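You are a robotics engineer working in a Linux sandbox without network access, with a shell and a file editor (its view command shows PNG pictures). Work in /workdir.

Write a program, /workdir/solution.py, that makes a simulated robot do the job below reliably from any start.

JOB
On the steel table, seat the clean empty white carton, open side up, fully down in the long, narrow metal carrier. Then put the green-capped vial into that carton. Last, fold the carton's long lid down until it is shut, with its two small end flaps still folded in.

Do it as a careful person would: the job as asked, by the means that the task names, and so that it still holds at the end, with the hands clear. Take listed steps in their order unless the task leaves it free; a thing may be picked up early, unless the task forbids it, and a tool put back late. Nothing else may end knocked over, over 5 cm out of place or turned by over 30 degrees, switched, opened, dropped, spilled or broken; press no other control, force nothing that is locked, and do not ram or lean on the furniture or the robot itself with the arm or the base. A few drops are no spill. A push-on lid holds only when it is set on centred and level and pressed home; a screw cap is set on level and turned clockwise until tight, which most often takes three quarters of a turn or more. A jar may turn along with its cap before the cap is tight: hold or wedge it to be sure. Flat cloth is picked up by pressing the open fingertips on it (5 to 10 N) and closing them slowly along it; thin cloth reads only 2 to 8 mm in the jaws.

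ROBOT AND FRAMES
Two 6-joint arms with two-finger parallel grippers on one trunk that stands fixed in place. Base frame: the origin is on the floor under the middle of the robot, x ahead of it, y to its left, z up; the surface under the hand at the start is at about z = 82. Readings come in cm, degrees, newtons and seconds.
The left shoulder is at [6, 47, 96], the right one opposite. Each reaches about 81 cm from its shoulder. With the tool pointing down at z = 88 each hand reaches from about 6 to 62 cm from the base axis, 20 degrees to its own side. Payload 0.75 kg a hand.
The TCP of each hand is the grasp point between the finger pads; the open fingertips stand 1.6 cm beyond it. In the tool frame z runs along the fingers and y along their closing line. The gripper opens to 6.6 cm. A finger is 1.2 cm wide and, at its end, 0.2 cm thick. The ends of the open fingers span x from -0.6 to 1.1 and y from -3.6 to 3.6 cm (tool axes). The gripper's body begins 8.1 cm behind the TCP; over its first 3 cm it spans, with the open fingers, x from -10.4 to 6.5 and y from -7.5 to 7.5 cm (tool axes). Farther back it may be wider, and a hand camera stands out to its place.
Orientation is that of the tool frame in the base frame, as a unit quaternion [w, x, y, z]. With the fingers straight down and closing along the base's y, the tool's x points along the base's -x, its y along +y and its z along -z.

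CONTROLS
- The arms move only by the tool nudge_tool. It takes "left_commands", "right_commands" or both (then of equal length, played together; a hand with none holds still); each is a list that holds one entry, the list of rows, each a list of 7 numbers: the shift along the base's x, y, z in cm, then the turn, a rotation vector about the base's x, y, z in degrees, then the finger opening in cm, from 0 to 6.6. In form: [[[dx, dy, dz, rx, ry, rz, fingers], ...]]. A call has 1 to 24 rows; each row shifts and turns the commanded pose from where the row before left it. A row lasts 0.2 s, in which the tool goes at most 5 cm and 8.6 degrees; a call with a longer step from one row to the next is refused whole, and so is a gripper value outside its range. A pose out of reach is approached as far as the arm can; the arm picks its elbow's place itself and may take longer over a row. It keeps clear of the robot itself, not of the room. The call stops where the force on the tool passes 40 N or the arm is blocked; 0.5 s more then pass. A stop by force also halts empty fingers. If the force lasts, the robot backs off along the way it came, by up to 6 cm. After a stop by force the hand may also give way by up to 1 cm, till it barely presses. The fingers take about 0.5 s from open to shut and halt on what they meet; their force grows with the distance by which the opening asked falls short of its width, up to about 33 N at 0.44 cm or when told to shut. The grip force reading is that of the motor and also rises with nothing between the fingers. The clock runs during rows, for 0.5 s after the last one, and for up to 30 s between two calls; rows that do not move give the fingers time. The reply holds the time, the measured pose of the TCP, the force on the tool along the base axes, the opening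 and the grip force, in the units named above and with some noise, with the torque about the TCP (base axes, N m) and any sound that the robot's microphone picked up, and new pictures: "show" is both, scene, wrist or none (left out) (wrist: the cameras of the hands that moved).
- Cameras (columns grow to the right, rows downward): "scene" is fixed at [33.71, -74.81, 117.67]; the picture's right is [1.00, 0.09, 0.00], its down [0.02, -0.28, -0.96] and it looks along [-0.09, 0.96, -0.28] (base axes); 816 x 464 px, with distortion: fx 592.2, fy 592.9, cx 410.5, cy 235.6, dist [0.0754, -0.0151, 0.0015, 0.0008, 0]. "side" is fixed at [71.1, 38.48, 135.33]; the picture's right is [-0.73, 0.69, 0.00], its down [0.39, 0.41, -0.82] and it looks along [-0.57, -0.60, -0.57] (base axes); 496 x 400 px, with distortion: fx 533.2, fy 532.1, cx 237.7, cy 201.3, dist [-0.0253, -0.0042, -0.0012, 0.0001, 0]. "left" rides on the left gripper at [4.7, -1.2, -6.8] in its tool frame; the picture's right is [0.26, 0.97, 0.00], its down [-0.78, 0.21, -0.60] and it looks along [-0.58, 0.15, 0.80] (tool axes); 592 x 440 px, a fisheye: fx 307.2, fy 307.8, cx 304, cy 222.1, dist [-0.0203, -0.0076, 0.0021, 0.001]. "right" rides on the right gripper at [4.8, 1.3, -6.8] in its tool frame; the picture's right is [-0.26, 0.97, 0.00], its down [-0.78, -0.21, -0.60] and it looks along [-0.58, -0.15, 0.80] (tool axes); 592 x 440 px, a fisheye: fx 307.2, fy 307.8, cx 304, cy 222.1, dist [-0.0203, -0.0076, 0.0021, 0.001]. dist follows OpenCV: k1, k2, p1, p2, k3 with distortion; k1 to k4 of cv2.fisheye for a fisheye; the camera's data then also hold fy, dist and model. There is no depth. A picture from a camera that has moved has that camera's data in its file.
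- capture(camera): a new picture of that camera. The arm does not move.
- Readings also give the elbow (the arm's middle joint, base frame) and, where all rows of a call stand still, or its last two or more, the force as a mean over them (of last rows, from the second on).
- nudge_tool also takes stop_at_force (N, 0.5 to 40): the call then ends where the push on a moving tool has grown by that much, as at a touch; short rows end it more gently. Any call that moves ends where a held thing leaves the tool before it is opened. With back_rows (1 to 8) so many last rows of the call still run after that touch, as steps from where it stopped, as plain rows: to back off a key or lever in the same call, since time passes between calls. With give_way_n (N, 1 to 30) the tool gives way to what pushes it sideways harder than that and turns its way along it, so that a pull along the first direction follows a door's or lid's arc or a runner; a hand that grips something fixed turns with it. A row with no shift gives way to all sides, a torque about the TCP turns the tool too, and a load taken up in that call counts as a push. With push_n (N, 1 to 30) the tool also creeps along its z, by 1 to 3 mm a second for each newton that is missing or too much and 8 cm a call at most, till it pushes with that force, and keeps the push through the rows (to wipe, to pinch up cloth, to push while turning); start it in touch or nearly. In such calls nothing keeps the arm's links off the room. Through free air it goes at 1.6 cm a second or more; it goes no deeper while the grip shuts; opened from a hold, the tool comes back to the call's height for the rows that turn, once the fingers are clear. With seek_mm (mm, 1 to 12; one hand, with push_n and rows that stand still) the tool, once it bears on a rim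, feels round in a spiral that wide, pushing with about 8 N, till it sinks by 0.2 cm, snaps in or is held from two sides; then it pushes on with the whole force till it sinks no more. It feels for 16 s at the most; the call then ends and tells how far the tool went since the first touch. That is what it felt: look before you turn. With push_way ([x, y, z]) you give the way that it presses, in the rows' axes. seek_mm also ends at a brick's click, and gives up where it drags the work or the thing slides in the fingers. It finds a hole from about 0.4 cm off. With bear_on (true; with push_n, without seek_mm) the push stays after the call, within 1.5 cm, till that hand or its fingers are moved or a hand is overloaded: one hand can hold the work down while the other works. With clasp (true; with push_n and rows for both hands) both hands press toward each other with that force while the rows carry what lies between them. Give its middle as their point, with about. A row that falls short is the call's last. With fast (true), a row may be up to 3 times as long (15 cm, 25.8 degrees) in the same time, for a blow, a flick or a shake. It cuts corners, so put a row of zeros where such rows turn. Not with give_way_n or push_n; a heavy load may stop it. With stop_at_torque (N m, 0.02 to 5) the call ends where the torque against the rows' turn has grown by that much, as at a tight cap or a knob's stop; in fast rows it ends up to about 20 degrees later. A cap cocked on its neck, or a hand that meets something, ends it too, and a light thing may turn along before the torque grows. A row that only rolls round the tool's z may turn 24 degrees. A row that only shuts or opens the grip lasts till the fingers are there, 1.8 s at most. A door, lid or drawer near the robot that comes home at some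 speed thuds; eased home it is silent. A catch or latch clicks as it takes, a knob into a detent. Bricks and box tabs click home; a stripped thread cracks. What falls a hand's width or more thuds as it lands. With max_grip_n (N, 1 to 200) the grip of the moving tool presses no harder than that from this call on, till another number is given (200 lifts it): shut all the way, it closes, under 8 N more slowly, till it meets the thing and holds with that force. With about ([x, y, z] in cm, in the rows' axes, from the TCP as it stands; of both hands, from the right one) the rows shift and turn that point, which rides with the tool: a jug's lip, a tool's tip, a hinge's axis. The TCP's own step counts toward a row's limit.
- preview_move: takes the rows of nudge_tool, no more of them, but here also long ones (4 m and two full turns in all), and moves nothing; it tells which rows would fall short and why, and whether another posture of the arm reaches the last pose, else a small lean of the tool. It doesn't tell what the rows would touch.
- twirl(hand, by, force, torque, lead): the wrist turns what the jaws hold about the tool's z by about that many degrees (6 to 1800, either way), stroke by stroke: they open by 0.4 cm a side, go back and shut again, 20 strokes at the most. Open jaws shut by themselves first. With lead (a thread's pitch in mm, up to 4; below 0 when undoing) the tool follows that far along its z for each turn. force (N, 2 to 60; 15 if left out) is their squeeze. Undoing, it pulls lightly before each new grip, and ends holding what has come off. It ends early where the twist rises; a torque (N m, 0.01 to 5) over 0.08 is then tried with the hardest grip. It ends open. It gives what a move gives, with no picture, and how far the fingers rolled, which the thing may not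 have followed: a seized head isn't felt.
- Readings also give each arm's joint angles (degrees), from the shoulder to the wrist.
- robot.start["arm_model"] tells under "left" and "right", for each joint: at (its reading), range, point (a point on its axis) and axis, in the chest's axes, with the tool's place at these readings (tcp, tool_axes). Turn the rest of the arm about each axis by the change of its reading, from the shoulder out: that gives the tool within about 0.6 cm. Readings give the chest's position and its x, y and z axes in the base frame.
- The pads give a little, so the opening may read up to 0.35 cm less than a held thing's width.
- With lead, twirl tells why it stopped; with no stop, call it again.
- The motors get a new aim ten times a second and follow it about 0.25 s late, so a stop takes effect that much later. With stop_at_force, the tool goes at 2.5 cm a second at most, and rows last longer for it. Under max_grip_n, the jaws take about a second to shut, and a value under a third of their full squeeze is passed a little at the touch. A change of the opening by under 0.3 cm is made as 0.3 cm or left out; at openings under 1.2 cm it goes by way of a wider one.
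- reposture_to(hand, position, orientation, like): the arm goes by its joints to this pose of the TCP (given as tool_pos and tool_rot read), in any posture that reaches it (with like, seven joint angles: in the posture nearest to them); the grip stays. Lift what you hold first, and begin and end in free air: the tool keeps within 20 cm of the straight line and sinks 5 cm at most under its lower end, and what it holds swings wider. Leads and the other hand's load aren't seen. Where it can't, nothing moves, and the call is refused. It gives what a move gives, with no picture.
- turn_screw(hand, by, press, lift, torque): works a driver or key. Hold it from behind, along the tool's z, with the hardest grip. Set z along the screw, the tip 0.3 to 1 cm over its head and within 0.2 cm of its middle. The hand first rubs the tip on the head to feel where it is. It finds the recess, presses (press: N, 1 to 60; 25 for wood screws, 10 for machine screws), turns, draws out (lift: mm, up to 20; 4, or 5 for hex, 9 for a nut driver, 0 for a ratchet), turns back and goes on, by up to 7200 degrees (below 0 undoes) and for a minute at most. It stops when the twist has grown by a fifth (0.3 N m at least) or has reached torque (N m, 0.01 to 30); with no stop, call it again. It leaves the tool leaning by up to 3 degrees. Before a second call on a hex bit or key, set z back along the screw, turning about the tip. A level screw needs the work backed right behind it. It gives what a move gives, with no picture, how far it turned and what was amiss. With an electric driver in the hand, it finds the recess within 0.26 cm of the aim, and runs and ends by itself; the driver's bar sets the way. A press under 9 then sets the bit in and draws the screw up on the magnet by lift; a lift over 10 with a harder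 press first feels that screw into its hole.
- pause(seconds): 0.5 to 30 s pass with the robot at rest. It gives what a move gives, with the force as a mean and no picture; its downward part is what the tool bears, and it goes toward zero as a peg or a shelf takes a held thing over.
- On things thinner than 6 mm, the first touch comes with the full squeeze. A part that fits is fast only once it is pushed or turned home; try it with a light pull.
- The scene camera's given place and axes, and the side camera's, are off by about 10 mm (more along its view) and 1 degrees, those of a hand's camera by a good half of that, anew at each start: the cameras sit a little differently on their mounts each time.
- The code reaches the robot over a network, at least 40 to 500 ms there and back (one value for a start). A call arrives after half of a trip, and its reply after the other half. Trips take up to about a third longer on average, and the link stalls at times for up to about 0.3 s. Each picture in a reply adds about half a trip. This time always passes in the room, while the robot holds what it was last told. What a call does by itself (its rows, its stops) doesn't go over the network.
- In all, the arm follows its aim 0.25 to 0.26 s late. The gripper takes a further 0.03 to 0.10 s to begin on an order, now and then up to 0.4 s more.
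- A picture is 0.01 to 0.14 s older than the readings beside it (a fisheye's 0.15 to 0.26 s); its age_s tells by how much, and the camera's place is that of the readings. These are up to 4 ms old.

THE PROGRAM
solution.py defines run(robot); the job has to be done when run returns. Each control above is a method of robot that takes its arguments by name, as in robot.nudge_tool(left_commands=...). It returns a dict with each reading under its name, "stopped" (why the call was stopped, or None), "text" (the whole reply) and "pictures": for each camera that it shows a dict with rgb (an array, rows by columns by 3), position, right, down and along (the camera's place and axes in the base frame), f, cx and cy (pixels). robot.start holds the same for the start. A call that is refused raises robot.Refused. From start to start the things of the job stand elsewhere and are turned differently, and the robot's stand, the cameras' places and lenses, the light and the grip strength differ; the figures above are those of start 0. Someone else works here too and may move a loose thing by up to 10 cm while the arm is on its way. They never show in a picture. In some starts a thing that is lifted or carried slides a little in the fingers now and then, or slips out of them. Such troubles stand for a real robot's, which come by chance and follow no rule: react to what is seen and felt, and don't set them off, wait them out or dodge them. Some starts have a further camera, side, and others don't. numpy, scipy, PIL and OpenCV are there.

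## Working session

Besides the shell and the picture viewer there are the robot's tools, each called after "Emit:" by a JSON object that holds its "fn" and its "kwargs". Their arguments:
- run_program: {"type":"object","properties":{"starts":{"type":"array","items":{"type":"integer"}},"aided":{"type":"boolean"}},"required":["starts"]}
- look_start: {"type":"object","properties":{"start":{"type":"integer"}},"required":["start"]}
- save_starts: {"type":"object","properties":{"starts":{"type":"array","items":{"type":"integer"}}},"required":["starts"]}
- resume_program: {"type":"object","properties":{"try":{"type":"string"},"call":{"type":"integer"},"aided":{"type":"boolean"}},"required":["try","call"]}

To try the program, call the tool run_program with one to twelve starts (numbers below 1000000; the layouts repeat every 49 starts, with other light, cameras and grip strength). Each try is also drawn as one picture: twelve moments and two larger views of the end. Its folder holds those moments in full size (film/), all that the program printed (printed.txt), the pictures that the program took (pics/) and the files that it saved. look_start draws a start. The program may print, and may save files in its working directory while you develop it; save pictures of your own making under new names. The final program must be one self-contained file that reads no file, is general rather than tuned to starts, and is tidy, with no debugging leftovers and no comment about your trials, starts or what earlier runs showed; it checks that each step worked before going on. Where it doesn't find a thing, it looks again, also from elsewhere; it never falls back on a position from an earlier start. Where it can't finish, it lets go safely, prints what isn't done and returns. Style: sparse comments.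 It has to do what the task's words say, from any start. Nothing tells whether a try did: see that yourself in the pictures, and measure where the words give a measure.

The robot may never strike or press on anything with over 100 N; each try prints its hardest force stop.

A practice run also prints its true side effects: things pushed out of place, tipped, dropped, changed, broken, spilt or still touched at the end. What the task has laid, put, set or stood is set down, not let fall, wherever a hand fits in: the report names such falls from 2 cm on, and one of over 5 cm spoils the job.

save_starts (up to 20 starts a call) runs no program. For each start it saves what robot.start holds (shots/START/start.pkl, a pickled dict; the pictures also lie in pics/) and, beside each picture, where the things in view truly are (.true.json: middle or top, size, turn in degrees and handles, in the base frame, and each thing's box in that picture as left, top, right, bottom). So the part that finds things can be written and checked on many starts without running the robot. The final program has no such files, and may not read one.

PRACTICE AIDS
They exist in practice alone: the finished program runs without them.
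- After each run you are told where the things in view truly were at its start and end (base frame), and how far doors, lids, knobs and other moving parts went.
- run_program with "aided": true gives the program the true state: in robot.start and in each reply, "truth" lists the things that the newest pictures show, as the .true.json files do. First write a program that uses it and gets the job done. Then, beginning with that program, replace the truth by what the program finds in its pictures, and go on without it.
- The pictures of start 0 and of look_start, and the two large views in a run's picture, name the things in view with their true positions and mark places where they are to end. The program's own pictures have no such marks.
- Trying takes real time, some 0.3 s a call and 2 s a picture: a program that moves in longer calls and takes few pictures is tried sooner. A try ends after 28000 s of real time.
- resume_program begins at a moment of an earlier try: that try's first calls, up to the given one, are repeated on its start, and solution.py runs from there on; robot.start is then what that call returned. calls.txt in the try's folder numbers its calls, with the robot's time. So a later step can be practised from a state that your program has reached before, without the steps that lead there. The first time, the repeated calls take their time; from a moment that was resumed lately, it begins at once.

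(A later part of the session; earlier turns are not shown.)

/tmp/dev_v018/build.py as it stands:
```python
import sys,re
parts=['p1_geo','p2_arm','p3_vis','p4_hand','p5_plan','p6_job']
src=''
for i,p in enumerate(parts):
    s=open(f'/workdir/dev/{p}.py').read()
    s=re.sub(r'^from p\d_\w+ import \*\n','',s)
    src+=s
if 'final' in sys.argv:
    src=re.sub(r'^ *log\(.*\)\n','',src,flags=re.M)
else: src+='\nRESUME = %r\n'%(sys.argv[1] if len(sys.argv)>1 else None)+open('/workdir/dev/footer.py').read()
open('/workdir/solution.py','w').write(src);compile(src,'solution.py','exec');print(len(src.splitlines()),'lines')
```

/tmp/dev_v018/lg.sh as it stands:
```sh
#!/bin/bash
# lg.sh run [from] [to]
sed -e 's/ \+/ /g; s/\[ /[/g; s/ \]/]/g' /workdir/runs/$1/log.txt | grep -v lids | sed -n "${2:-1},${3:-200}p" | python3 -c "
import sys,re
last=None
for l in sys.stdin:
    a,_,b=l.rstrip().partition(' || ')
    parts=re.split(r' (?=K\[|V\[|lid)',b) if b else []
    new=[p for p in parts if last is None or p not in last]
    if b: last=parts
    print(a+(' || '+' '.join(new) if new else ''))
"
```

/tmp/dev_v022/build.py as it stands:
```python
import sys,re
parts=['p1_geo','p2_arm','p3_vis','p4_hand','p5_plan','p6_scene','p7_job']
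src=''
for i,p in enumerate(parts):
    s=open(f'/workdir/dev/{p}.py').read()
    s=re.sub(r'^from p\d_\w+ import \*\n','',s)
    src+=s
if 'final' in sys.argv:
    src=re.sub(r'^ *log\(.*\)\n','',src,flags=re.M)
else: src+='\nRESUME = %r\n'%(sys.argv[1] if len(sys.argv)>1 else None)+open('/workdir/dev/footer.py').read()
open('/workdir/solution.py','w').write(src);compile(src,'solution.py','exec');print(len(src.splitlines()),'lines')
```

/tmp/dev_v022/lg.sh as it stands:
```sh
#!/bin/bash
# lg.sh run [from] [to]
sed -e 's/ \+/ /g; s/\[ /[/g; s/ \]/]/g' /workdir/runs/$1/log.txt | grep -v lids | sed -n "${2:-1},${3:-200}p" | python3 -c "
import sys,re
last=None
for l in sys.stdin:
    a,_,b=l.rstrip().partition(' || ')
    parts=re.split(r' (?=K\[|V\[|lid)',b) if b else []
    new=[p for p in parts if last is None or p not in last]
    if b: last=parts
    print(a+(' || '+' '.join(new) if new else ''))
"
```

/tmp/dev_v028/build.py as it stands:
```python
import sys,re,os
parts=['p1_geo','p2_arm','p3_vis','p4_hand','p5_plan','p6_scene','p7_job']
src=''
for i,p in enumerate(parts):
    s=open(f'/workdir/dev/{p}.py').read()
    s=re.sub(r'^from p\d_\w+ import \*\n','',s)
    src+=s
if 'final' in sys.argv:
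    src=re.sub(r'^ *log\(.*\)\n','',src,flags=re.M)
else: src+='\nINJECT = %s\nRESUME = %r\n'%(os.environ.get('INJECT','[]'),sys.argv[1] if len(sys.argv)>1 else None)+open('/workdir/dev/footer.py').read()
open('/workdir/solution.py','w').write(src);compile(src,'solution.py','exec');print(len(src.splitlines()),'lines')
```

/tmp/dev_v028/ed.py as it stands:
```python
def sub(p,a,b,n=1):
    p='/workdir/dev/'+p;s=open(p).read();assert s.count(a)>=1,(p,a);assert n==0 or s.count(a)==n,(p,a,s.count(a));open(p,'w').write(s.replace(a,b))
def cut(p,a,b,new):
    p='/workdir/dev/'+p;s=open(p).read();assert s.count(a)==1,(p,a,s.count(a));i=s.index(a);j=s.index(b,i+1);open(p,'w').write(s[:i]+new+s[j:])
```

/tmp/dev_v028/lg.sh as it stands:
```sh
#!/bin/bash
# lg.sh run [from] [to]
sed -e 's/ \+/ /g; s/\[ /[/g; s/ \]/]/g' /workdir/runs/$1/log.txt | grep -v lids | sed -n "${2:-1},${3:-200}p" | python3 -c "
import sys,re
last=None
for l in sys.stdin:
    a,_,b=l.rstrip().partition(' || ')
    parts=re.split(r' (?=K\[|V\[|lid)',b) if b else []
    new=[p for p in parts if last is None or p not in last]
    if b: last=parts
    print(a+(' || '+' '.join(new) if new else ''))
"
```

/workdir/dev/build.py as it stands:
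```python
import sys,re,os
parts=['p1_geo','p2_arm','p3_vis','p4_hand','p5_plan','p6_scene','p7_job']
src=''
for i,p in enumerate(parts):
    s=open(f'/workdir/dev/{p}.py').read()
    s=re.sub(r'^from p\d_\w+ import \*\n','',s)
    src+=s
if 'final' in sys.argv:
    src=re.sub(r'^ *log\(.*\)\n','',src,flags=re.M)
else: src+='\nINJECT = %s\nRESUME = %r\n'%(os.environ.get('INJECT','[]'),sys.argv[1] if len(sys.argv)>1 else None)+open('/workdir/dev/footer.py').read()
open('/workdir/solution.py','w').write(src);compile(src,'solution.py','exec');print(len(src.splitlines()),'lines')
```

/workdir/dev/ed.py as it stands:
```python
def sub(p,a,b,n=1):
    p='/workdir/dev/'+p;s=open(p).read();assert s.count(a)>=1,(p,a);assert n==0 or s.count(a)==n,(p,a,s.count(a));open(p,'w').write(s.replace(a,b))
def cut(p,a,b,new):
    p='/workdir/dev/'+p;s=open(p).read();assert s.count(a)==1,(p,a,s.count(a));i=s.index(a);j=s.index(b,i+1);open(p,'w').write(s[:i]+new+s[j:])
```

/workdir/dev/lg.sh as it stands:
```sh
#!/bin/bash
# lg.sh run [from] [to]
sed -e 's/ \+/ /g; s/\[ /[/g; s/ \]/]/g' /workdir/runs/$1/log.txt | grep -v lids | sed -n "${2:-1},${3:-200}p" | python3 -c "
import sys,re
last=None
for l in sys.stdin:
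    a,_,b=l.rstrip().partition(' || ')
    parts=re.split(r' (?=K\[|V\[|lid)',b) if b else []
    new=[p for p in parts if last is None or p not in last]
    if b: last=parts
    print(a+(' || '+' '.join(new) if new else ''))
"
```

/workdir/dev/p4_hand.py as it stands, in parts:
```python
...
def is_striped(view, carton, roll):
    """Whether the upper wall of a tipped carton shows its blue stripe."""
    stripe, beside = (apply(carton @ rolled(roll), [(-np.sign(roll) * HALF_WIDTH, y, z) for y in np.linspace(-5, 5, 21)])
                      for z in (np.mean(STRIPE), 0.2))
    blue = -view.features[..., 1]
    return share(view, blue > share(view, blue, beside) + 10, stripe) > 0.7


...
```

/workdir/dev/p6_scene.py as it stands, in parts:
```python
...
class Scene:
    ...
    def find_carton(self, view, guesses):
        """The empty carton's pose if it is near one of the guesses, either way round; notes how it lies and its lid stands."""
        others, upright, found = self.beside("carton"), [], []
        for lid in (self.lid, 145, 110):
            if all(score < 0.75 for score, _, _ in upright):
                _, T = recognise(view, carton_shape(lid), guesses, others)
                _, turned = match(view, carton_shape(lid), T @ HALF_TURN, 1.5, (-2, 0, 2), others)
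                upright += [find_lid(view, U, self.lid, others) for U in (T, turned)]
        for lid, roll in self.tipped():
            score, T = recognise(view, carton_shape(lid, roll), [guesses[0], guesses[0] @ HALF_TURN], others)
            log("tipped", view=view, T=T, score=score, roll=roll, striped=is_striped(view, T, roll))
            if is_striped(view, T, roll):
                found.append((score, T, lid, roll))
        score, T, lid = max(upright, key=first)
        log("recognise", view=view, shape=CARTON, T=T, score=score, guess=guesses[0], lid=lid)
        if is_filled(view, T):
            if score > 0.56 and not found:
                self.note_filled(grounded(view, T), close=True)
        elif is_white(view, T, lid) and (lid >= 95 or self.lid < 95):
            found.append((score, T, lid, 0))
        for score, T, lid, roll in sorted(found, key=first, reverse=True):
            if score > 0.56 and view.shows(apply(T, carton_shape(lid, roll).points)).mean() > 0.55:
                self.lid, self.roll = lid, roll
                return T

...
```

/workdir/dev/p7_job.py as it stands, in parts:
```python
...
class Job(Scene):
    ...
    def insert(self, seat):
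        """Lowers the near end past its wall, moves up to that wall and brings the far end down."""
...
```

```bash
cd /workdir; python - <<'E'
import sys; sys.path.insert(0,'dev')
from ed import *
sub('p6_scene.py','            if is_striped(view, T, roll):\n','            if roll == self.roll or is_striped(view, T, roll):\n')
E
python dev/build.py /workdir/runs/028_start36/state_45.pkl
```

```text
1959 lines
```

Emit:
{"fn": "resume_program", "kwargs": {"try": "028_start36", "call": 46, "aided": true}}

```text
start 36: the program ran to its end; ended at 300 s after 163 calls; force stops 0; side effects: none; picture: runs/031_start36/film.png
truly, at the start (base frame, cm): empty carton middle [34.9, 14.6, 84.0], turned 112.0 degrees; carton carrier top [46.8, 0.5, 82.4], turned -96.0 degrees; green-capped vial middle [38.3, -23.8, 83.7], turned -90.0 degrees; empty carton top [34.9, 14.6, 82.2], turned 112.0 degrees; carton lid middle [33.7, 17.5, 87.6], turned to 130.3 degrees (shut 0.0, open 165.0); rear dust flap middle [30.7, 13.0, 86.1], turned to -0.0 degrees (shut 0.0, open 150.0); carton carrier middle [46.8, 0.5, 83.8], turned -96.0 degrees; front dust flap middle [39.1, 16.3, 86.1], turned to -0.0 degrees (shut 0.0, open 150.0); flip-off cap middle [38.3, -23.8, 85.6], turned -90.0 degrees; front dust flap middle [53.9, 12.0, 87.3], turned to 112.0 degrees (shut 0.0, open 150.0); packed vial middle [55.9, 13.0, 84.1], turned 153.0 degrees; carton lid middle [60.5, 9.5, 87.7], turned to 125.0 degrees (shut 0.0, open 165.0); packed vial middle [58.2, 11.5, 84.1], turned -37.0 degrees; packed vial middle [58.0, 13.2, 84.1], turned 81.0 degrees; tool drawer middle [33.7, -21.8, 70.0], slid to 0.0 (shut 0.0, open 30.0); front dust flap middle [54.9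, 46.1, 87.3], turned to 112.0 degrees (shut 0.0, open 150.0)
truly, at the end (base frame, cm): empty carton middle [46.8, 0.2, 84.4], turned 85.0 degrees; carton carrier top [46.6, 0.5, 82.4], turned -96.0 degrees; green-capped vial middle [46.8, 0.0, 84.3], turned -21.0 degrees; empty carton top [46.8, 0.2, 82.6], turned 85.0 degrees; carton lid middle [46.8, 0.2, 86.6], turned to -0.0 degrees (shut 0.0, open 165.0); front dust flap middle [54.9, 46.1, 87.3], turned to 112.0 degrees (shut 0.0, open 150.0); start button middle [50.7, -60.5, 88.2], slid to -0.0 (shut 0.0, open 0.4); sample box lid middle [60.1, 35.0, 86.8], turned to -0.0 degrees (shut 0.0, open 115.0); carton lid middle [61.3, 43.2, 87.7], turned to 125.0 degrees (shut 0.0, open 165.0); lidded sample box middle [60.3, 35.0, 84.3], turned -94.0 degrees; tool drawer middle [33.7, -21.8, 70.0], slid to 0.0 (shut 0.0, open 30.0); vial rack middle [61.3, -37.5, 82.9], turned -90.0 degrees; carton drawer middle [33.7, 21.4, 70.0], slid to 0.0 (shut 0.0, open 30.0); oil-stained carton middle [61.3, 46.2, 84.0], turned -90.0 degrees; stop button middle [50.7, -67.4, 88.2], slid to -0.0 (shut 0.0, open 0.4); front dust flap middle [53.9, 12.0, 87.3], turned to 112.0 degrees (shut 0.0, open 150.0)
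truly, parts that move: carton lid turns from 0 (shut) to 165 (open) degrees: 130.3 at the start, 130.3 to 130.3 on the way, 130.3 at the end; rear dust flap turns from 0 (shut) to 150 (open) degrees: -0 at the start, -0 to -0 on the way, -0 at the end; front dust flap turns from 0 (shut) to 150 (open) degrees: -0 at the start, -0 to -0 on the way, -0 at the end; front dust flap turns from 0 (shut) to 150 (open) degrees: 112 at the start, 112 to 112 on the way, 112 at the end; carton lid turns from 0 (shut) to 165 (open) degrees: 125 at the start, 125 to 125 on the way, 125 at the end; tool drawer slides from 0 (shut) to 300 (open) mm: 0 at the start, 0 to 0 on the way, 0 at the end; front dust flap turns from 0 (shut) to 150 (open) degrees: 112 at the start, 112 to 112 on the way, 112 at the end; carton lid turns from 0 (shut) to 165 (open) degrees: 121.9 at the start, 121.9 to 121.9 on the way, 121.9 at the end
The carton is seated, holds the vial and is shut.
final rel [0.28 0.23 0.35] lid -0.0 vial tilt 0
```

```bash
cd /workdir; bash dev/lg.sh 031_start36 | cut -c1-190 | head -70; ls runs/028_start39 runs/028_start37; grep -n "INJECT" runs/028_start37/*.py | head -3
```

```text
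#0 STEP survey
#6 seated [46.8 0. 82.4] y-96 t0.9 rel=[0.2 -3.16 -0.73] s=[0.72 0.42 0.06 0.27] lid=130 || C[42.6 8.6 82.4] y87 t74 K[46.8 0.5] V[38.3 -23.8 83.7] t0 lid131.0
#6 recognise K [46.9 0.1 82.3] y-96 t1.0 score=0.75
#9 seated [46.5 0. 82.2] y-96 t1.9 rel=[0.22 -1.24 2.33] s=[0.77 0.46 0.23 1.17] lid=130
#9 recognise K [46.6 0.1 82.] y-96 t0.3 score=0.76
#9 tipped [42.5 4.5 82.1] y-93 t5.8 score=0.48 roll=76 striped=False
#9 tipped [42.7 4. 83.7] y83 t8.5 score=0.51 roll=-90 striped=False
#9 recognise C [42.7 0.1 82.4] y83 t8.5 score=0.51 lid=130
#12 tipped [42.6 8.3 82.1] y86 t0.9 score=0.92 roll=76 striped=True
#12 tipped [42.6 8.1 82.6] y-93 t4.3 score=0.7 roll=-90 striped=True
#12 recognise C [42.9 8.7 80.5] y86 t0.3 score=0.71 lid=15
#12 STEP seat_carton
#12 leg left c10.4 t5 direct=False
#12 sight cost=0.0 strain=0.0
#17 tipped [42.3 8.9 81.6] y87 t1.2 score=0.85 roll=76 striped=False
#17 tipped [42.7 6.6 80.] y-93 t11.6 score=0.59 roll=-90 striped=True
#17 recognise C [42.4 8.9 81.4] y-92 t13.1 score=0.7 lid=0
#20 refine C [42.4 8.6 81.9] y86 t0.2 score=0.85
#26 held gap 0.04 score=0.73 slip=[0.06 0.15 1.03] || C[42.7 12.3 85.6] y88 t49
#26 holding gap 0.04
#29 held gap 0.04 score=0.81 slip=[0.06 0.16 1.] || C[43.7 12.1 88.2] y61 t2 lid123.0
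#29 holding gap 0.04
#38 tipped [43.9 11.6 81.6] y60 t1.8 score=0.49 roll=76 striped=False || C[43.6 12.1 82.] y61 t0 lid123.5
#38 tipped [44.3 11.8 81.9] y-120 t11.1 score=0.6 roll=-90 striped=False
#38 recognise C [43.8 11.5 82.] y59 t1.8 score=0.76 lid=125
#38 STEP seat_carton
#38 leg left c3.6 t30 direct=True
#38 sight cost=0.0 strain=0.06
#43 recognise K [46.2 -0.2 82.1] y-96 t0.9 score=0.77
#48 refine K [46.6 -0.1 82.1] y-96 t0.7 score=0.73
#48 sight cost=0.0 strain=0.0
#54 tipped [43.2 12. 82.1] y-120 t6.1 score=0.41 roll=76 striped=False
#54 tipped [43.2 11.9 82.6] y59 t0.9 score=0.49 roll=-90 striped=False
#54 recognise C [43.4 11.7 82.] y59 t0.7 score=0.75 lid=125
#57 refine C [43.4 11.6 81.9] y60 t0.4 score=0.69
#63 held gap 0.04 score=0.72 slip=[-0.02 0.06 0.49] || C[43.7 11.9 85.2] y62 t0 lid124.1
#63 holding gap 0.04
#66 mark [49.1 -1.8 82.3] y-95 t1.9 score=0.7 here=0.67 || C[46.8 0.2 88.6] y85 t1 rel[0.3 0.03 6.65] 1
#69 held gap 0.04 score=0.68 slip=[-0.02 0.08 0.56] || C[47.2 0.3 87.2] y85 t6 rel[0.16 0.42 5.25] 1
#69 holding gap 0.04
#74 inserted gap 0.04 err=[-0.04 0.08 -0.14] || C[46.7 0.3 82.6] y85 t1 rel[0.19 0.12 0.55] 1 K[46.6 0.5] lid124.2
#76 held gap 0.04 score=0.66 slip=[0.16 0.03 1.77]
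#76 holding gap 0.04
#80 sight cost=0.0 strain=0.05 || C[46.7 0.3 82.4] y85 t0 rel[0.19 0.12 0.35] 1 lid124.8
#83 seated [46.2 -0.1 82.1] y-95 t0.3 rel=[0.43 0.03 -0.4] s=[0.71 0.83 0.05 0.43] lid=125
#83 STEP load_vial
#91 vial cap=[38.47 -24.04 86.]
#91 leg right c1.9 t30 direct=True
#91 sight cost=0.0 strain=0.02
#96 seated [46.4 0.6 82.] y-97 t1.9 rel=[0.2 0.14 0.88] s=[0.8 0.84 0.01 0.23] lid=125
#102 vial cap=[38.58 -23.22 85.57]
#105 vial cap=[38.5 -23.22 85.59]
#113 holding gap 1.41 || V[46.7 0.2 90.3] t1
#113 refine C [46.5 0.8 82.3] y83 t0.4 score=0.8
#115 lowered gap 1.41 err=[-0.06 -0.08 0.23] || V[46.8 0.2 84.9] t1
#119 sight cost=0.0 strain=0.01 || V[46.7 0.1 84.3] t0
#122 seated [46.5 1. 82.] y-97 t0.2 rel=[0.24 0.14 0.99] s=[0.81 0.84 0.02 0.22] lid=125
#122 inside at=[-0.47 0.06 3.83]
#122 STEP fold_lid
#122 sight cost=0.0 strain=0.06
#130 seated [46.2 -0.2 82.] y-96 t0.4 rel=[0.25 0.08 0.68] s=[0.72 0.81 0.05 0.41] lid=125
#133 refine C [46.5 -0.2 82.3] y84 t0.2 score=0.89
#136 refine C [46.5 -0.2 82.3] y84 t0.4 score=0.82
#140 astride err=[0.24 -0.08 -0.05]
#148 squeezed middle=0.25 at=[0.18 0.89 3.11] || C[46.7 0.4 82.4] y85 t0 rel[0.09 0.11 0.35] 1 V[46.7 0.2 84.3] t0 lid98.1
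 #155 ['heard: thud']
#157 sight cost=0.0 strain=0.06 || C[46.8 0.2 82.4] y85 t0 rel[0.28 0.23 0.35] 1 V[46.8 0. 84.3] t0 lid-0.0
#160 seated [46.3 -0.2 82.] y-95 t1.0 rel=[0.2 0.17 0.88] s=[0.76 0.77 0.28 1.37] lid=0
#160 shut lid=0 error=0.25
The carton is seated, holds the vial and is shut.
runs/028_start37:
calls.txt
film
film.png
log.txt
pics
printed.txt
records.pkl
solution.py
state_114.pkl
state_122.pkl
state_161.pkl
state_18.pkl
state_194.pkl
state_232.pkl
state_245.pkl
state_330.pkl
state_335.pkl
state_404.pkl
state_45.pkl
state_510.pkl
state_54.pkl
state_558.pkl
state_566.pkl
state_579.pkl
state_587.pkl
state_603.pkl
state_8.pkl
state_96.pkl
trace.pkl

runs/028_start39:
calls.txt
film
film.png
log.txt
pics
printed.txt
records.pkl
solution.py
state_100.pkl
state_119.pkl
state_158.pkl
state_191.pkl
state_21.pkl
state_212.pkl
state_222.pkl
state_232.pkl
state_290.pkl
state_300.pkl
state_310.pkl
state_37.pkl
state_71.pkl
state_8.pkl
state_90.pkl
trace.pkl
1761:INJECT = [("drop","carton",2,0.75),("move","grasp_vial","vial",(-4,7,0)),("move","refine","carton",(5,-4,20),"self.load is not None"),("move","squeeze","carton",(-4,3,-15))]
1796:    if name == "nudge_tool" and load is not None and INJECT and INJECT[0][0] == "drop" and INJECT[0][1] == load.name:
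1800:            if STATE["count"] >= INJECT[0][2]:
```

View /workdir/runs/031_start36/film.png

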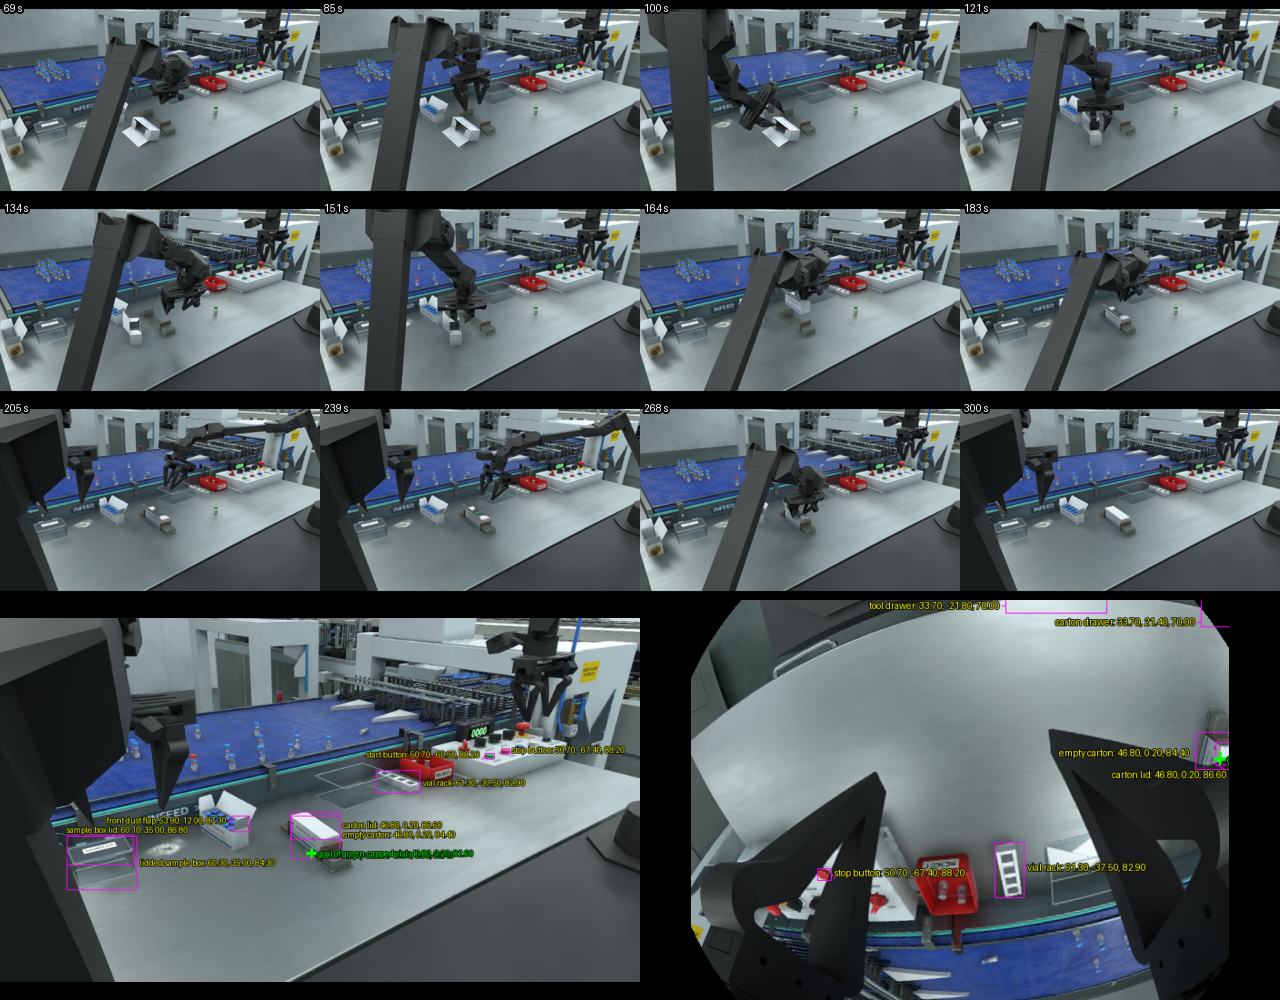

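```bash
cd /workdir; python dev/build.py /workdir/runs/028_start39/state_37.pkl
```

```text
1959 lines
```

Emit:
{"fn": "resume_program", "kwargs": {"try": "028_start39", "call": 38, "aided": true}}

```text
start 39: the program ran to its end; ended at 234 s after 134 calls; force stops 0; side effects: none; picture: runs/032_start39/film.png
truly, at the start (base frame, cm): empty carton middle [37.2, 5.7, 84.0], turned -125.0 degrees; carton carrier top [30.5, -9.0, 82.4], turned 102.0 degrees; green-capped vial middle [24.9, -18.8, 83.7], turned -90.0 degrees; empty carton top [37.2, 5.7, 82.2], turned -125.0 degrees; carton lid middle [35.4, 3.2, 87.6], turned to 130.3 degrees (shut 0.0, open 165.0); front dust flap middle [40.5, 17.0, 87.3], turned to 112.0 degrees (shut 0.0, open 150.0); flip-off cap middle [24.9, -18.8, 85.6], turned -90.0 degrees; front dust flap middle [33.5, 8.3, 86.1], turned to -0.0 degrees (shut 0.0, open 150.0); carton carrier middle [30.5, -9.0, 83.8], turned 102.0 degrees; carton lid middle [47.1, 14.5, 87.7], turned to 125.0 degrees (shut 0.0, open 165.0); packed vial middle [42.5, 18.0, 84.1], turned 153.0 degrees; packed vial middle [42.7, 16.3, 84.1], turned -75.0 degrees; packed vial middle [44.6, 18.2, 84.1], turned 81.0 degrees; packed vial middle [44.8, 16.5, 84.1], turned -37.0 degrees; rear dust flap middle [40.8, 3.1, 86.1], turned to -0.0 degrees (shut 0.0, open 150.0); packed vial middle [46.8, 18.3, 84.1], turned 39.0 degrees
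truly, at the end (base frame, cm): empty carton middle [30.7, -9.1, 84.4], turned 101.0 degrees; carton carrier top [30.5, -8.9, 82.4], turned 102.0 degrees; green-capped vial middle [30.9, -9.2, 84.3], turned -52.0 degrees; empty carton top [30.7, -9.1, 82.6], turned 101.0 degrees; carton lid middle [30.7, -9.1, 86.6], turned to -0.0 degrees (shut 0.0, open 165.0); front dust flap middle [41.5, 51.1, 87.3], turned to 112.0 degrees (shut 0.0, open 150.0); sample box lid middle [46.7, 40.0, 86.8], turned to -0.0 degrees (shut 0.0, open 115.0); carton lid middle [47.9, 48.2, 87.7], turned to 125.0 degrees (shut 0.0, open 165.0); lidded sample box middle [46.9, 40.0, 84.3], turned -94.0 degrees; front dust flap middle [40.5, 17.0, 87.3], turned to 112.0 degrees (shut 0.0, open 150.0); reject tray middle [47.9, -43.5, 84.2], turned -93.0 degrees; capless vial middle [48.9, -44.8, 84.1], turned -40.0 degrees; vial rack middle [47.9, -32.5, 82.9], turned -90.0 degrees; capless vial middle [50.9, -41.8, 84.1], turned -90.0 degrees; oil-stained carton middle [47.9, 51.2, 84.0], turned -90.0 degrees; packed vial middle [42.5, 18.0, 84.1], turned 153.0 degrees
truly, parts that move: carton lid turns from 0 (shut) to 165 (open) degrees: 130.3 at the start, 130.3 to 130.3 on the way, 130.3 at the end; front dust flap turns from 0 (shut) to 150 (open) degrees: 112 at the start, 112 to 112 on the way, 112 at the end; front dust flap turns from 0 (shut) to 150 (open) degrees: -0 at the start, -0 to -0 on the way, -0 at the end; carton lid turns from 0 (shut) to 165 (open) degrees: 125 at the start, 125 to 125 on the way, 125 at the end; rear dust flap turns from 0 (shut) to 150 (open) degrees: -0 at the start, -0 to -0 on the way, -0 at the end; front dust flap turns from 0 (shut) to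 150 (open) degrees: 112 at the start, 112 to 112 on the way, 112 at the end; sample box lid turns from 0 (shut) to 115 (open) degrees: -0 at the start, -0 to -0 on the way, -0 at the end; carton lid turns from 0 (shut) to 165 (open) degrees: 125 at the start, 125 to 125 on the way, 125 at the end
The carton is seated, holds the vial and is shut.
final rel [-0.24 -0.15  0.35] lid -0.0 vial tilt 0
```

```bash
cd /workdir; INJECT='[("drop","carton",2,0.75),("move","grasp_vial","vial",(-4,7,0)),("move","refine","carton",(5,-4,20),"self.load is not None"),("move","squeeze","carton",(-4,3,-15))]' python dev/build.py
```

```text
1959 lines
```

Emit:
{"fn": "run_program", "kwargs": {"starts": [37,42,43], "aided": true}}

```text
start 37: the program ran to its end; ended at 373 s after 283 calls; force stops 0; side effects: none; picture: runs/033_start37/film.png
truly, at the start (base frame, cm): empty carton middle [31.8, 6.4, 84.0], turned -41.0 degrees; carton carrier top [43.3, -7.1, 82.4], turned 71.0 degrees; green-capped vial middle [30.7, -23.8, 83.7], turned -90.0 degrees; empty carton top [31.8, 6.4, 82.2], turned -41.0 degrees; carton lid middle [34.1, 4.3, 87.6], turned to 130.3 degrees (shut 0.0, open 165.0); rear dust flap middle [34.8, 9.7, 86.1], turned to -0.0 degrees (shut 0.0, open 150.0); front dust flap middle [28.9, 3.0, 86.1], turned to -0.0 degrees (shut 0.0, open 150.0); front dust flap middle [46.3, 12.0, 87.3], turned to 112.0 degrees (shut 0.0, open 150.0); flip-off cap middle [30.7, -23.8, 85.6], turned -90.0 degrees; carton carrier middle [43.3, -7.1, 83.8], turned 71.0 degrees; packed vial middle [48.3, 13.0, 84.1], turned 153.0 degrees; packed vial middle [48.5, 11.3, 84.1], turned -75.0 degrees; carton lid middle [52.9, 9.5, 87.7], turned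 to 125.0 degrees (shut 0.0, open 165.0); packed vial middle [50.4, 13.2, 84.1], turned 81.0 degrees; packed vial middle [50.6, 11.5, 84.1], turned -37.0 degrees; packed vial middle [52.6, 13.3, 84.1], turned 39.0 degrees
truly, at the end (base frame, cm): empty carton middle [43.2, -6.9, 84.4], turned -113.0 degrees; carton carrier top [43.1, -6.9, 82.4], turned 71.0 degrees; green-capped vial middle [43.0, -7.0, 84.3], turned -89.0 degrees; empty carton top [43.2, -6.9, 82.6], turned -113.0 degrees; carton lid middle [43.2, -6.9, 86.6], turned to -0.0 degrees (shut 0.0, open 165.0); front dust flap middle [47.3, 46.1, 87.3], turned to 112.0 degrees (shut 0.0, open 150.0); sample box lid middle [52.5, 35.0, 86.8], turned to -0.0 degrees (shut 0.0, open 115.0); carton lid middle [53.7, 43.2, 87.7], turned to 125.0 degrees (shut 0.0, open 165.0); lidded sample box middle [52.7, 35.0, 84.3], turned -94.0 degrees; vial rack middle [53.7, -37.5, 82.9], turned -90.0 degrees; reject tray middle [53.7, -48.5, 84.2], turned -93.0 degrees; oil-stained carton middle [53.7, 46.2, 84.0], turned -90.0 degrees; start button middle [50.7, -60.5, 88.2], slid to -0.0 (shut 0.0, open 0.4); capless vial middle [54.7, -49.8, 84.1], turned -40.0 degrees; capless vial middle [56.7, -46.8, 84.1], turned -90.0 degrees; transparent box middle [54.2, -23.0, 84.7], turned -88.0 degrees
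truly, parts that move: carton lid turns from 0 (shut) to 165 (open) degrees: 130.3 at the start, 130.3 to 131 on the way, 131 at the end; rear dust flap turns from 0 (shut) to 150 (open) degrees: -0 at the start, -0 to -0 on the way, -0 at the end; front dust flap turns from 0 (shut) to 150 (open) degrees: -0 at the start, -0 to -0 on the way, -0 at the end; front dust flap turns from 0 (shut) to 150 (open) degrees: 112 at the start, 112 to 112 on the way, 112 at the end; carton lid turns from 0 (shut) to 165 (open) degrees: 125 at the start, 125 to 125 on the way, 125 at the end; front dust flap turns from 0 (shut) to 150 (open) degrees: 112 at the start, 112 to 112 on the way, 112 at the end; sample box lid turns from 0 (shut) to 115 (open) degrees: -0 at the start, -0 to -0 on the way, -0 at the end; carton lid turns from 0 (shut) to 165 (open) degrees: 125 at the start, 125 to 125 on the way, 125 at the end
STOP 43 the held thing left the tool (injected) [('right', array([66., 41., 61., -2., 66., 24.]), array([30. ,  5.5, 88.8]))]
Trouble in seating the carton in the carrier: the arm was stopped: the held thing left the tool (injected).
INJECTED grasp_vial vial (-4, 7, 0)
Trouble in putting the vial into the carton: the vial is no longer where it was.
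INJECTED refine carton (5, -4, 20)
Trouble in putting the vial into the carton: the carton is no longer where it was.
INJECTED squeeze carton (-4, 3, -15)
Trouble in shutting the lid: the carton is no longer where it was.
The carton is seated, holds the vial and is shut.
final rel [ 0.03 -0.09  0.35] lid -0.0 vial tilt 0

start 42: the program ran to its end; ended at 524 s after 342 calls; force stops 0; side effects: none; picture: runs/033_start42/film.png
truly, at the start (base frame, cm): empty carton middle [32.7, 15.1, 84.0], turned -31.0 degrees; carton carrier top [32.5, 3.3, 82.4], turned 87.0 degrees; green-capped vial middle [25.1, -18.8, 83.7], turned -90.0 degrees; empty carton top [32.7, 15.1, 82.2], turned -31.0 degrees; carton lid middle [35.4, 13.5, 87.6], turned to 130.3 degrees (shut 0.0, open 165.0); flip-off cap middle [25.1, -18.8, 85.6], turned -90.0 degrees; carton carrier middle [32.5, 3.3, 83.8], turned 87.0 degrees; front dust flap middle [30.4, 11.2, 86.1], turned to -0.0 degrees (shut 0.0, open 150.0); rear dust flap middle [35.1, 18.9, 86.1], turned to -0.0 degrees (shut 0.0, open 150.0); front dust flap middle [40.7, 17.0, 87.3], turned to 112.0 degrees (shut 0.0, open 150.0); transparent box middle [48.6, -18.0, 84.7], turned -88.0 degrees; carton lid middle [47.3, 14.5, 87.7], turned to 125.0 degrees (shut 0.0, open 165.0); packed vial middle [42.7, 18.0, 84.1], turned 153.0 degrees; packed vial middle [42.9, 16.3, 84.1], turned -75.0 degrees; packed vial middle [44.8, 18.2, 84.1], turned 81.0 degrees; packed vial middle [45.0, 16.5, 84.1], turned -37.0 degrees
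truly, at the end (base frame, cm): empty carton middle [32.1, 3.6, 84.4], turned -103.0 degrees; carton carrier top [32.1, 3.5, 82.4], turned 86.0 degrees; green-capped vial middle [32.0, 3.9, 84.3], turned -77.0 degrees; empty carton top [32.1, 3.6, 82.6], turned -103.0 degrees; carton lid middle [32.1, 3.6, 86.6], turned to -0.0 degrees (shut 0.0, open 165.0); front dust flap middle [41.7, 51.1, 87.3], turned to 112.0 degrees (shut 0.0, open 150.0); sample box lid middle [46.9, 40.0, 86.8], turned to -0.0 degrees (shut 0.0, open 115.0); carton lid middle [48.1, 48.2, 87.7], turned to 125.0 degrees (shut 0.0, open 165.0); lidded sample box middle [47.1, 40.0, 84.3], turned -94.0 degrees; reject tray middle [48.1, -43.5, 84.2], turned -93.0 degrees; front dust flap middle [40.7, 17.0, 87.3], turned to 112.0 degrees (shut 0.0, open 150.0); capless vial middle [49.1, -44.8, 84.1], turned -40.0 degrees; vial rack middle [48.1, -32.5, 82.9], turned -90.0 degrees; capless vial middle [51.1, -41.8, 84.1], turned -90.0 degrees; oil-stained carton middle [48.1, 51.2, 84.0], turned -90.0 degrees; packed vial middle [42.7, 18.0, 84.1], turned 153.0 degrees
truly, parts that move: carton lid turns from 0 (shut) to 165 (open) degrees: 130.3 at the start, 130.3 to 131 on the way, 131 at the end; front dust flap turns from 0 (shut) to 150 (open) degrees: -0 at the start, -0 to -0 on the way, -0 at the end; rear dust flap turns from 0 (shut) to 150 (open) degrees: -0 at the start, -0 to -0 on the way, -0 at the end; front dust flap turns from 0 (shut) to 150 (open) degrees: 112 at the start, 112 to 112 on the way, 112 at the end; carton lid turns from 0 (shut) to 165 (open) degrees: 125 at the start, 125 to 125 on the way, 125 at the end; sample box lid turns from 0 (shut) to 115 (open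) degrees: -0 at the start, -0 to -0 on the way, -0 at the end; carton lid turns from 0 (shut) to 165 (open) degrees: 125 at the start, 125 to 125 on the way, 125 at the end; front dust flap turns from 0 (shut) to 150 (open) degrees: 112 at the start, 112 to 112 on the way, 112 at the end
STOP 44 the held thing left the tool (injected) [('left', array([ 62.,  23.,  94., -20.,  74., 125.]), array([30.8, 14.2, 89. ]))]
Trouble in seating the carton in the carrier: the arm was stopped: the held thing left the tool (injected).
INJECTED grasp_vial vial (-4, 7, 0)
Trouble in putting the vial into the carton: the vial is no longer where it was.
INJECTED refine carton (5, -4, 20)
Trouble in putting the vial into the carton: the carton is no longer where it was.
INJECTED squeeze carton (-4, 3, -15)
Trouble in shutting the lid: the carton is no longer where it was.
The carton is seated, holds the vial and is shut.
final rel [0.1  0.01 0.35] lid -0.0 vial tilt 0

start 43: the program ran to its end; ended at 439 s after 300 calls; force stops 0; side effects: none; picture: runs/033_start43/film.png
truly, at the start (base frame, cm): empty carton middle [27.7, 24.0, 84.0], turned 21.0 degrees; carton carrier top [28.9, -7.7, 82.4], turned 67.0 degrees; green-capped vial middle [24.0, -18.8, 83.7], turned -90.0 degrees; empty carton top [27.7, 24.0, 82.2], turned 21.0 degrees; carton lid middle [30.6, 25.1, 87.6], turned to 130.3 degrees (shut 0.0, open 165.0); start button middle [50.7, -55.5, 88.2], slid to -0.0 (shut 0.0, open 0.4); capless vial middle [48.0, -44.8, 84.1], turned -40.0 degrees; reject tray middle [47.0, -43.5, 84.2], turned -93.0 degrees; front dust flap middle [40.6, 51.1, 87.3], turned to 112.0 degrees (shut 0.0, open 150.0); capless vial middle [50.0, -41.8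, 84.1], turned -90.0 degrees; carton lid middle [47.0, 48.2, 87.7], turned to 125.0 degrees (shut 0.0, open 165.0); sample box lid middle [45.8, 40.0, 86.8], turned to -0.0 degrees (shut 0.0, open 115.0); power switch middle [58.7, -55.5, 88.8], turned to 90.0 degrees (shut 0.0, open 90.0); vial rack middle [47.0, -32.5, 82.9], turned -90.0 degrees; lidded sample box middle [46.0, 40.0, 84.3], turned -94.0 degrees; oil-stained carton middle [47.0, 51.2, 84.0], turned -90.0 degrees
truly, at the end (base frame, cm): empty carton middle [29.1, -7.4, 84.4], turned -115.0 degrees; carton carrier top [28.9, -7.7, 82.4], turned 67.0 degrees; green-capped vial middle [29.1, -7.7, 84.3], turned -84.0 degrees; empty carton top [29.1, -7.4, 82.6], turned -115.0 degrees; carton lid middle [29.1, -7.4, 86.6], turned to -0.0 degrees (shut 0.0, open 165.0); front dust flap middle [40.6, 51.1, 87.3], turned to 112.0 degrees (shut 0.0, open 150.0); sample box lid middle [45.8, 40.0, 86.8], turned to -0.0 degrees (shut 0.0, open 115.0); carton lid middle [47.0, 48.2, 87.7], turned to 125.0 degrees (shut 0.0, open 165.0); lidded sample box middle [46.0, 40.0, 84.3], turned -94.0 degrees; reject tray middle [47.0, -43.5, 84.2], turned -93.0 degrees; front dust flap middle [39.6, 17.0, 87.3], turned to 112.0 degrees (shut 0.0, open 150.0); vial rack middle [47.0, -32.5, 82.9], turned -90.0 degrees; capless vial middle [48.0, -44.8, 84.1], turned -40.0 degrees; capless vial middle [50.0, -41.8, 84.1], turned -90.0 degrees; oil-stained carton middle [47.0, 51.2, 84.0], turned -90.0 degrees; packed vial middle [41.6, 18.0, 84.1], turned 153.0 degrees
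truly, parts that move: carton lid turns from 0 (shut) to 165 (open) degrees: 130.3 at the start, 130.3 to 130.3 on the way, 130.3 at the end; start button slides from 0 (shut) to 4 (open) mm: -0 at the start, -0 to -0 on the way, -0 at the end; front dust flap turns from 0 (shut) to 150 (open) degrees: 112 at the start, 112 to 112 on the way, 112 at the end; carton lid turns from 0 (shut) to 165 (open) degrees: 125 at the start, 125 to 125 on the way, 125 at the end; sample box lid turns from 0 (shut) to 115 (open) degrees: -0 at the start, -0 to -0 on the way, -0 at the end; power switch turns from 0 (shut) to 90 (open) degrees: 90 at the start, 90 to 90 on the way, 90 at the end; lane feed button slides from 0 (shut) to 4 (open) mm: -0 at the start, -0 to -0 on the way, -0 at the end; rear dust flap turns from 0 (shut) to 150 (open) degrees: -0 at the start, -0 to -0 on the way, -0 at the end
STOP 48 the held thing left the tool (injected) [('left', array([ 45., -13., 143.,  18.,  27., -43.]), array([25.2, 23.8, 88.9]))]
Trouble in seating the carton in the carrier: the arm was stopped: the held thing left the tool (injected).
INJECTED grasp_vial vial (-4, 7, 0)
Trouble in putting the vial into the carton: the vial is no longer where it was.
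INJECTED refine carton (5, -4, 20)
Trouble in putting the vial into the carton: the carton is no longer where it was.
INJECTED squeeze carton (-4, 3, -15)
Trouble in shutting the lid: the carton is no longer where it was.
The carton is seated, holds the vial and is shut.
final rel [ 0.35 -0.07  0.35] lid -0.0 vial tilt 0
```

```bash
cd /workdir; bash dev/lg.sh 033_start42 | cut -c1-200 | grep -v "tipped\|holding\|sight cost" | tail -62
```

```text
#144 leg right c0.2 t10 direct=True
#149 seated [32. 3.1 82.] y83 t0.4 rel=[0.12 -0.05 -0.07] s=[0.8 0.81 0.03 0.35] lid=140
#155 vial cap=[25. -18.77 85.26]
#158 vial cap=[25.06 -18.64 85.51]
INJECTED refine carton (5, -4, 20)
#167 refine C [36.2 0.5 82.3] y-77 t0.2 score=0.13
Trouble in putting the vial into the carton: the carton is no longer where it was.
#180 STEP survey
#185 seated [36.2 2.3 81.6] y93 t3.2 rel=[-0.6 -0.04 -1.6] s=[0.25 0.22 0.48 3.3] lid=140 || V[25.1 -18.6 83.7] t0
#185 recognise K [36.1 2.3 84.1] y94 t6.8 score=0.33
#195 seated [31.5 3. 82.4] y84 t4.4 rel=[-4.82 -3.43 19.74] s=[0.58 0.12 0.07 0.93] lid=140
#195 recognise K [31.5 2.7 82.4] y82 t1.5 score=0.63
#198 seated [31.5 3.2 81.1] y83 t5.5 rel=[-4.5 -3.61 18.79] s=[0.57 0.13 0.46 1.47] lid=140
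#198 recognise K [31.5 3. 81.6] y82 t4.0 score=0.59
#198 recognise C [33.7 3.5 82.1] y91 t11.9 score=0.36 lid=140
#201 seated [32.3 3.5 81.8] y84 t6.7 rel=[0.18 0.11 -0.63] s=[0.66 0.81 0.06 0.89] lid=135
#201 STEP load_vial
#206 vial cap=[24.62 -18.89 85.71]
#206 leg right c0.1 t5 direct=True
#211 seated [32.1 2.7 82.] y83 t0.6 rel=[0.12 0.08 0.26] s=[0.77 0.7 0.45 2.97] lid=135
#217 vial cap=[24.92 -18.72 85.36]
#220 vial cap=[24.96 -18.62 85.63]
#229 refine C [32.1 2.8 82.6] y-96 t0.7 score=0.62
#234 lowered gap 1.44 err=[-0.04 0.04 0.07] || V[32.1 3.2 85.3] t2
#241 seated [32.2 2.7 82.] y83 t1.3 rel=[0.26 0.01 -0.3] s=[0.78 0.73 0.08 0.89] lid=135
#241 inside at=[0.34 -0.21 3.61]
#241 STEP fold_lid
#249 seated [32.4 2.1 82.7] y83 t2.3 rel=[-0.16 -0.09 -1.18] s=[0.63 0.85 0.02 0.16] lid=140
#252 refine C [32.3 2.7 82.5] y-96 t0.8 score=0.82
INJECTED squeeze carton (-4, 3, -15)
#255 refine C [29.1 6.8 82.3] y-107 t1.1 score=0.17 || C[32.1 4.1 82.4] y-103 t3 rel[0.6 0.04 0.45] -9 K[32.1 3.5] V[31.9 4. 84.3] t3 lid165.0
Trouble in shutting the lid: the carton is no longer where it was.
#257 STEP survey
#262 seated [32.6 2.3 82.6] y74 t2.8 rel=[0.49 0.1 -1.55] s=[0.27 0.81 0.02 0.2] lid=160 || C[32.2 4.2 82.4] y-103 t0 rel[0.71 -0.05 0.35] -9 V[32. 4.1 84.3] t0
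#262 recognise K [32.1 1.9 83.3] y-100 t6.5 score=0.39
#272 seated [31.1 2.9 81.6] y82 t5.0 rel=[0.16 0.42 -14.31] s=[0.61 0.24 0.1 1.85] lid=155
#272 recognise K [31.1 3.2 81.6] y83 t5.8 score=0.55
#275 seated [32.1 2. 80.5] y83 t7.0 rel=[1.12 0.85 -13.28] s=[0.63 0.28 0.37 2.] lid=140
#275 recognise K [31.9 2.1 80.6] y82 t9.1 score=0.7
#275 recognise C [32.3 2.9 84.] y-106 t2.6 score=0.83 lid=160
#275 STEP seat_carton
#278 seated [32.3 2.2 83.4] y82 t3.8 rel=[0.72 -0.16 -9.49] s=[0.73 0.84 0.05 0.44] lid=165
#278 STEP fold_lid
#286 seated [31.9 1.8 82.8] y82 t2.3 rel=[0.54 -0.19 -10.55] s=[0.72 0.74 0.14 0.23] lid=165
#289 refine C [32.1 3.4 82.7] y-106 t0.7 score=0.84
#292 refine C [31.9 3.5 82.5] y-106 t1.1 score=0.77 || C[32.2 4.5 82.4] y-103 t1 rel[1. -0.03 0.45] -9 V[32. 4.4 84.3] t1 lid164.9
#294 astride err=[-0.11 -0.12 0.15] || C[32.2 4.9 82.4] y-104 t0 rel[1.4 -0. 0.35] -10 V[32. 4.8 84.3] t0 lid165.0
#302 squeezed middle=0.57 at=[0.8 -0.81 3.33] || C[32.1 3.9 82.4] y-102 t0 rel[0.4 0.03 0.35] -8 V[31.9 4.2 84.3] t0 lid96.2
 #309 ['heard: thud']
#314 seated [31.5 1.9 82.2] y82 t2.6 rel=[0.31 0.1 -7.84] s=[0.73 0.73 0.12 1.02] lid=0
#314 shut lid=0 error=0.7
#314 STEP fold_lid
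#317 seated [31.8 2. 81.7] y82 t0.2 rel=[0.26 -0.16 -7.56] s=[0.56 0.77 0.01 0.15] lid=0
#320 refine C [32.1 2.9 82.4] y-104 t0.4 score=0.81
#323 refine C [32.1 3. 82.4] y-105 t0.3 score=0.74
#325 astride err=[-0.1 0.02 0.02]
#333 squeezed middle=0.28 at=[0.25 -0.12 2.93] || C[32.1 3.6 82.4] y-103 t0 rel[0.1 0.01 0.35] -9 V[32. 3.9 84.3] t0
#338 seated [31.7 2. 82.] y82 t1.1 rel=[-0.15 -0.14 -8.87] s=[0.6 0.84 0.11 1.03] lid=0
#338 shut lid=0 error=0.59
The carton is seated, holds the vial and is shut.
final rel [0.1 0.01 0.35] lid -0.0 vial tilt 0
# touched [('carton lid', [35.4, 13.5, 87.6], 3.1, 1), ('carton carrier', [32.5, 3.3, 83.8], 0.4, 1), ('front dust flap', [30.4, 11.2, 86.1], 5.1, 0), ('rear dust flap', [35.1, 18.9, 86.1], 3.1, 0), (
```

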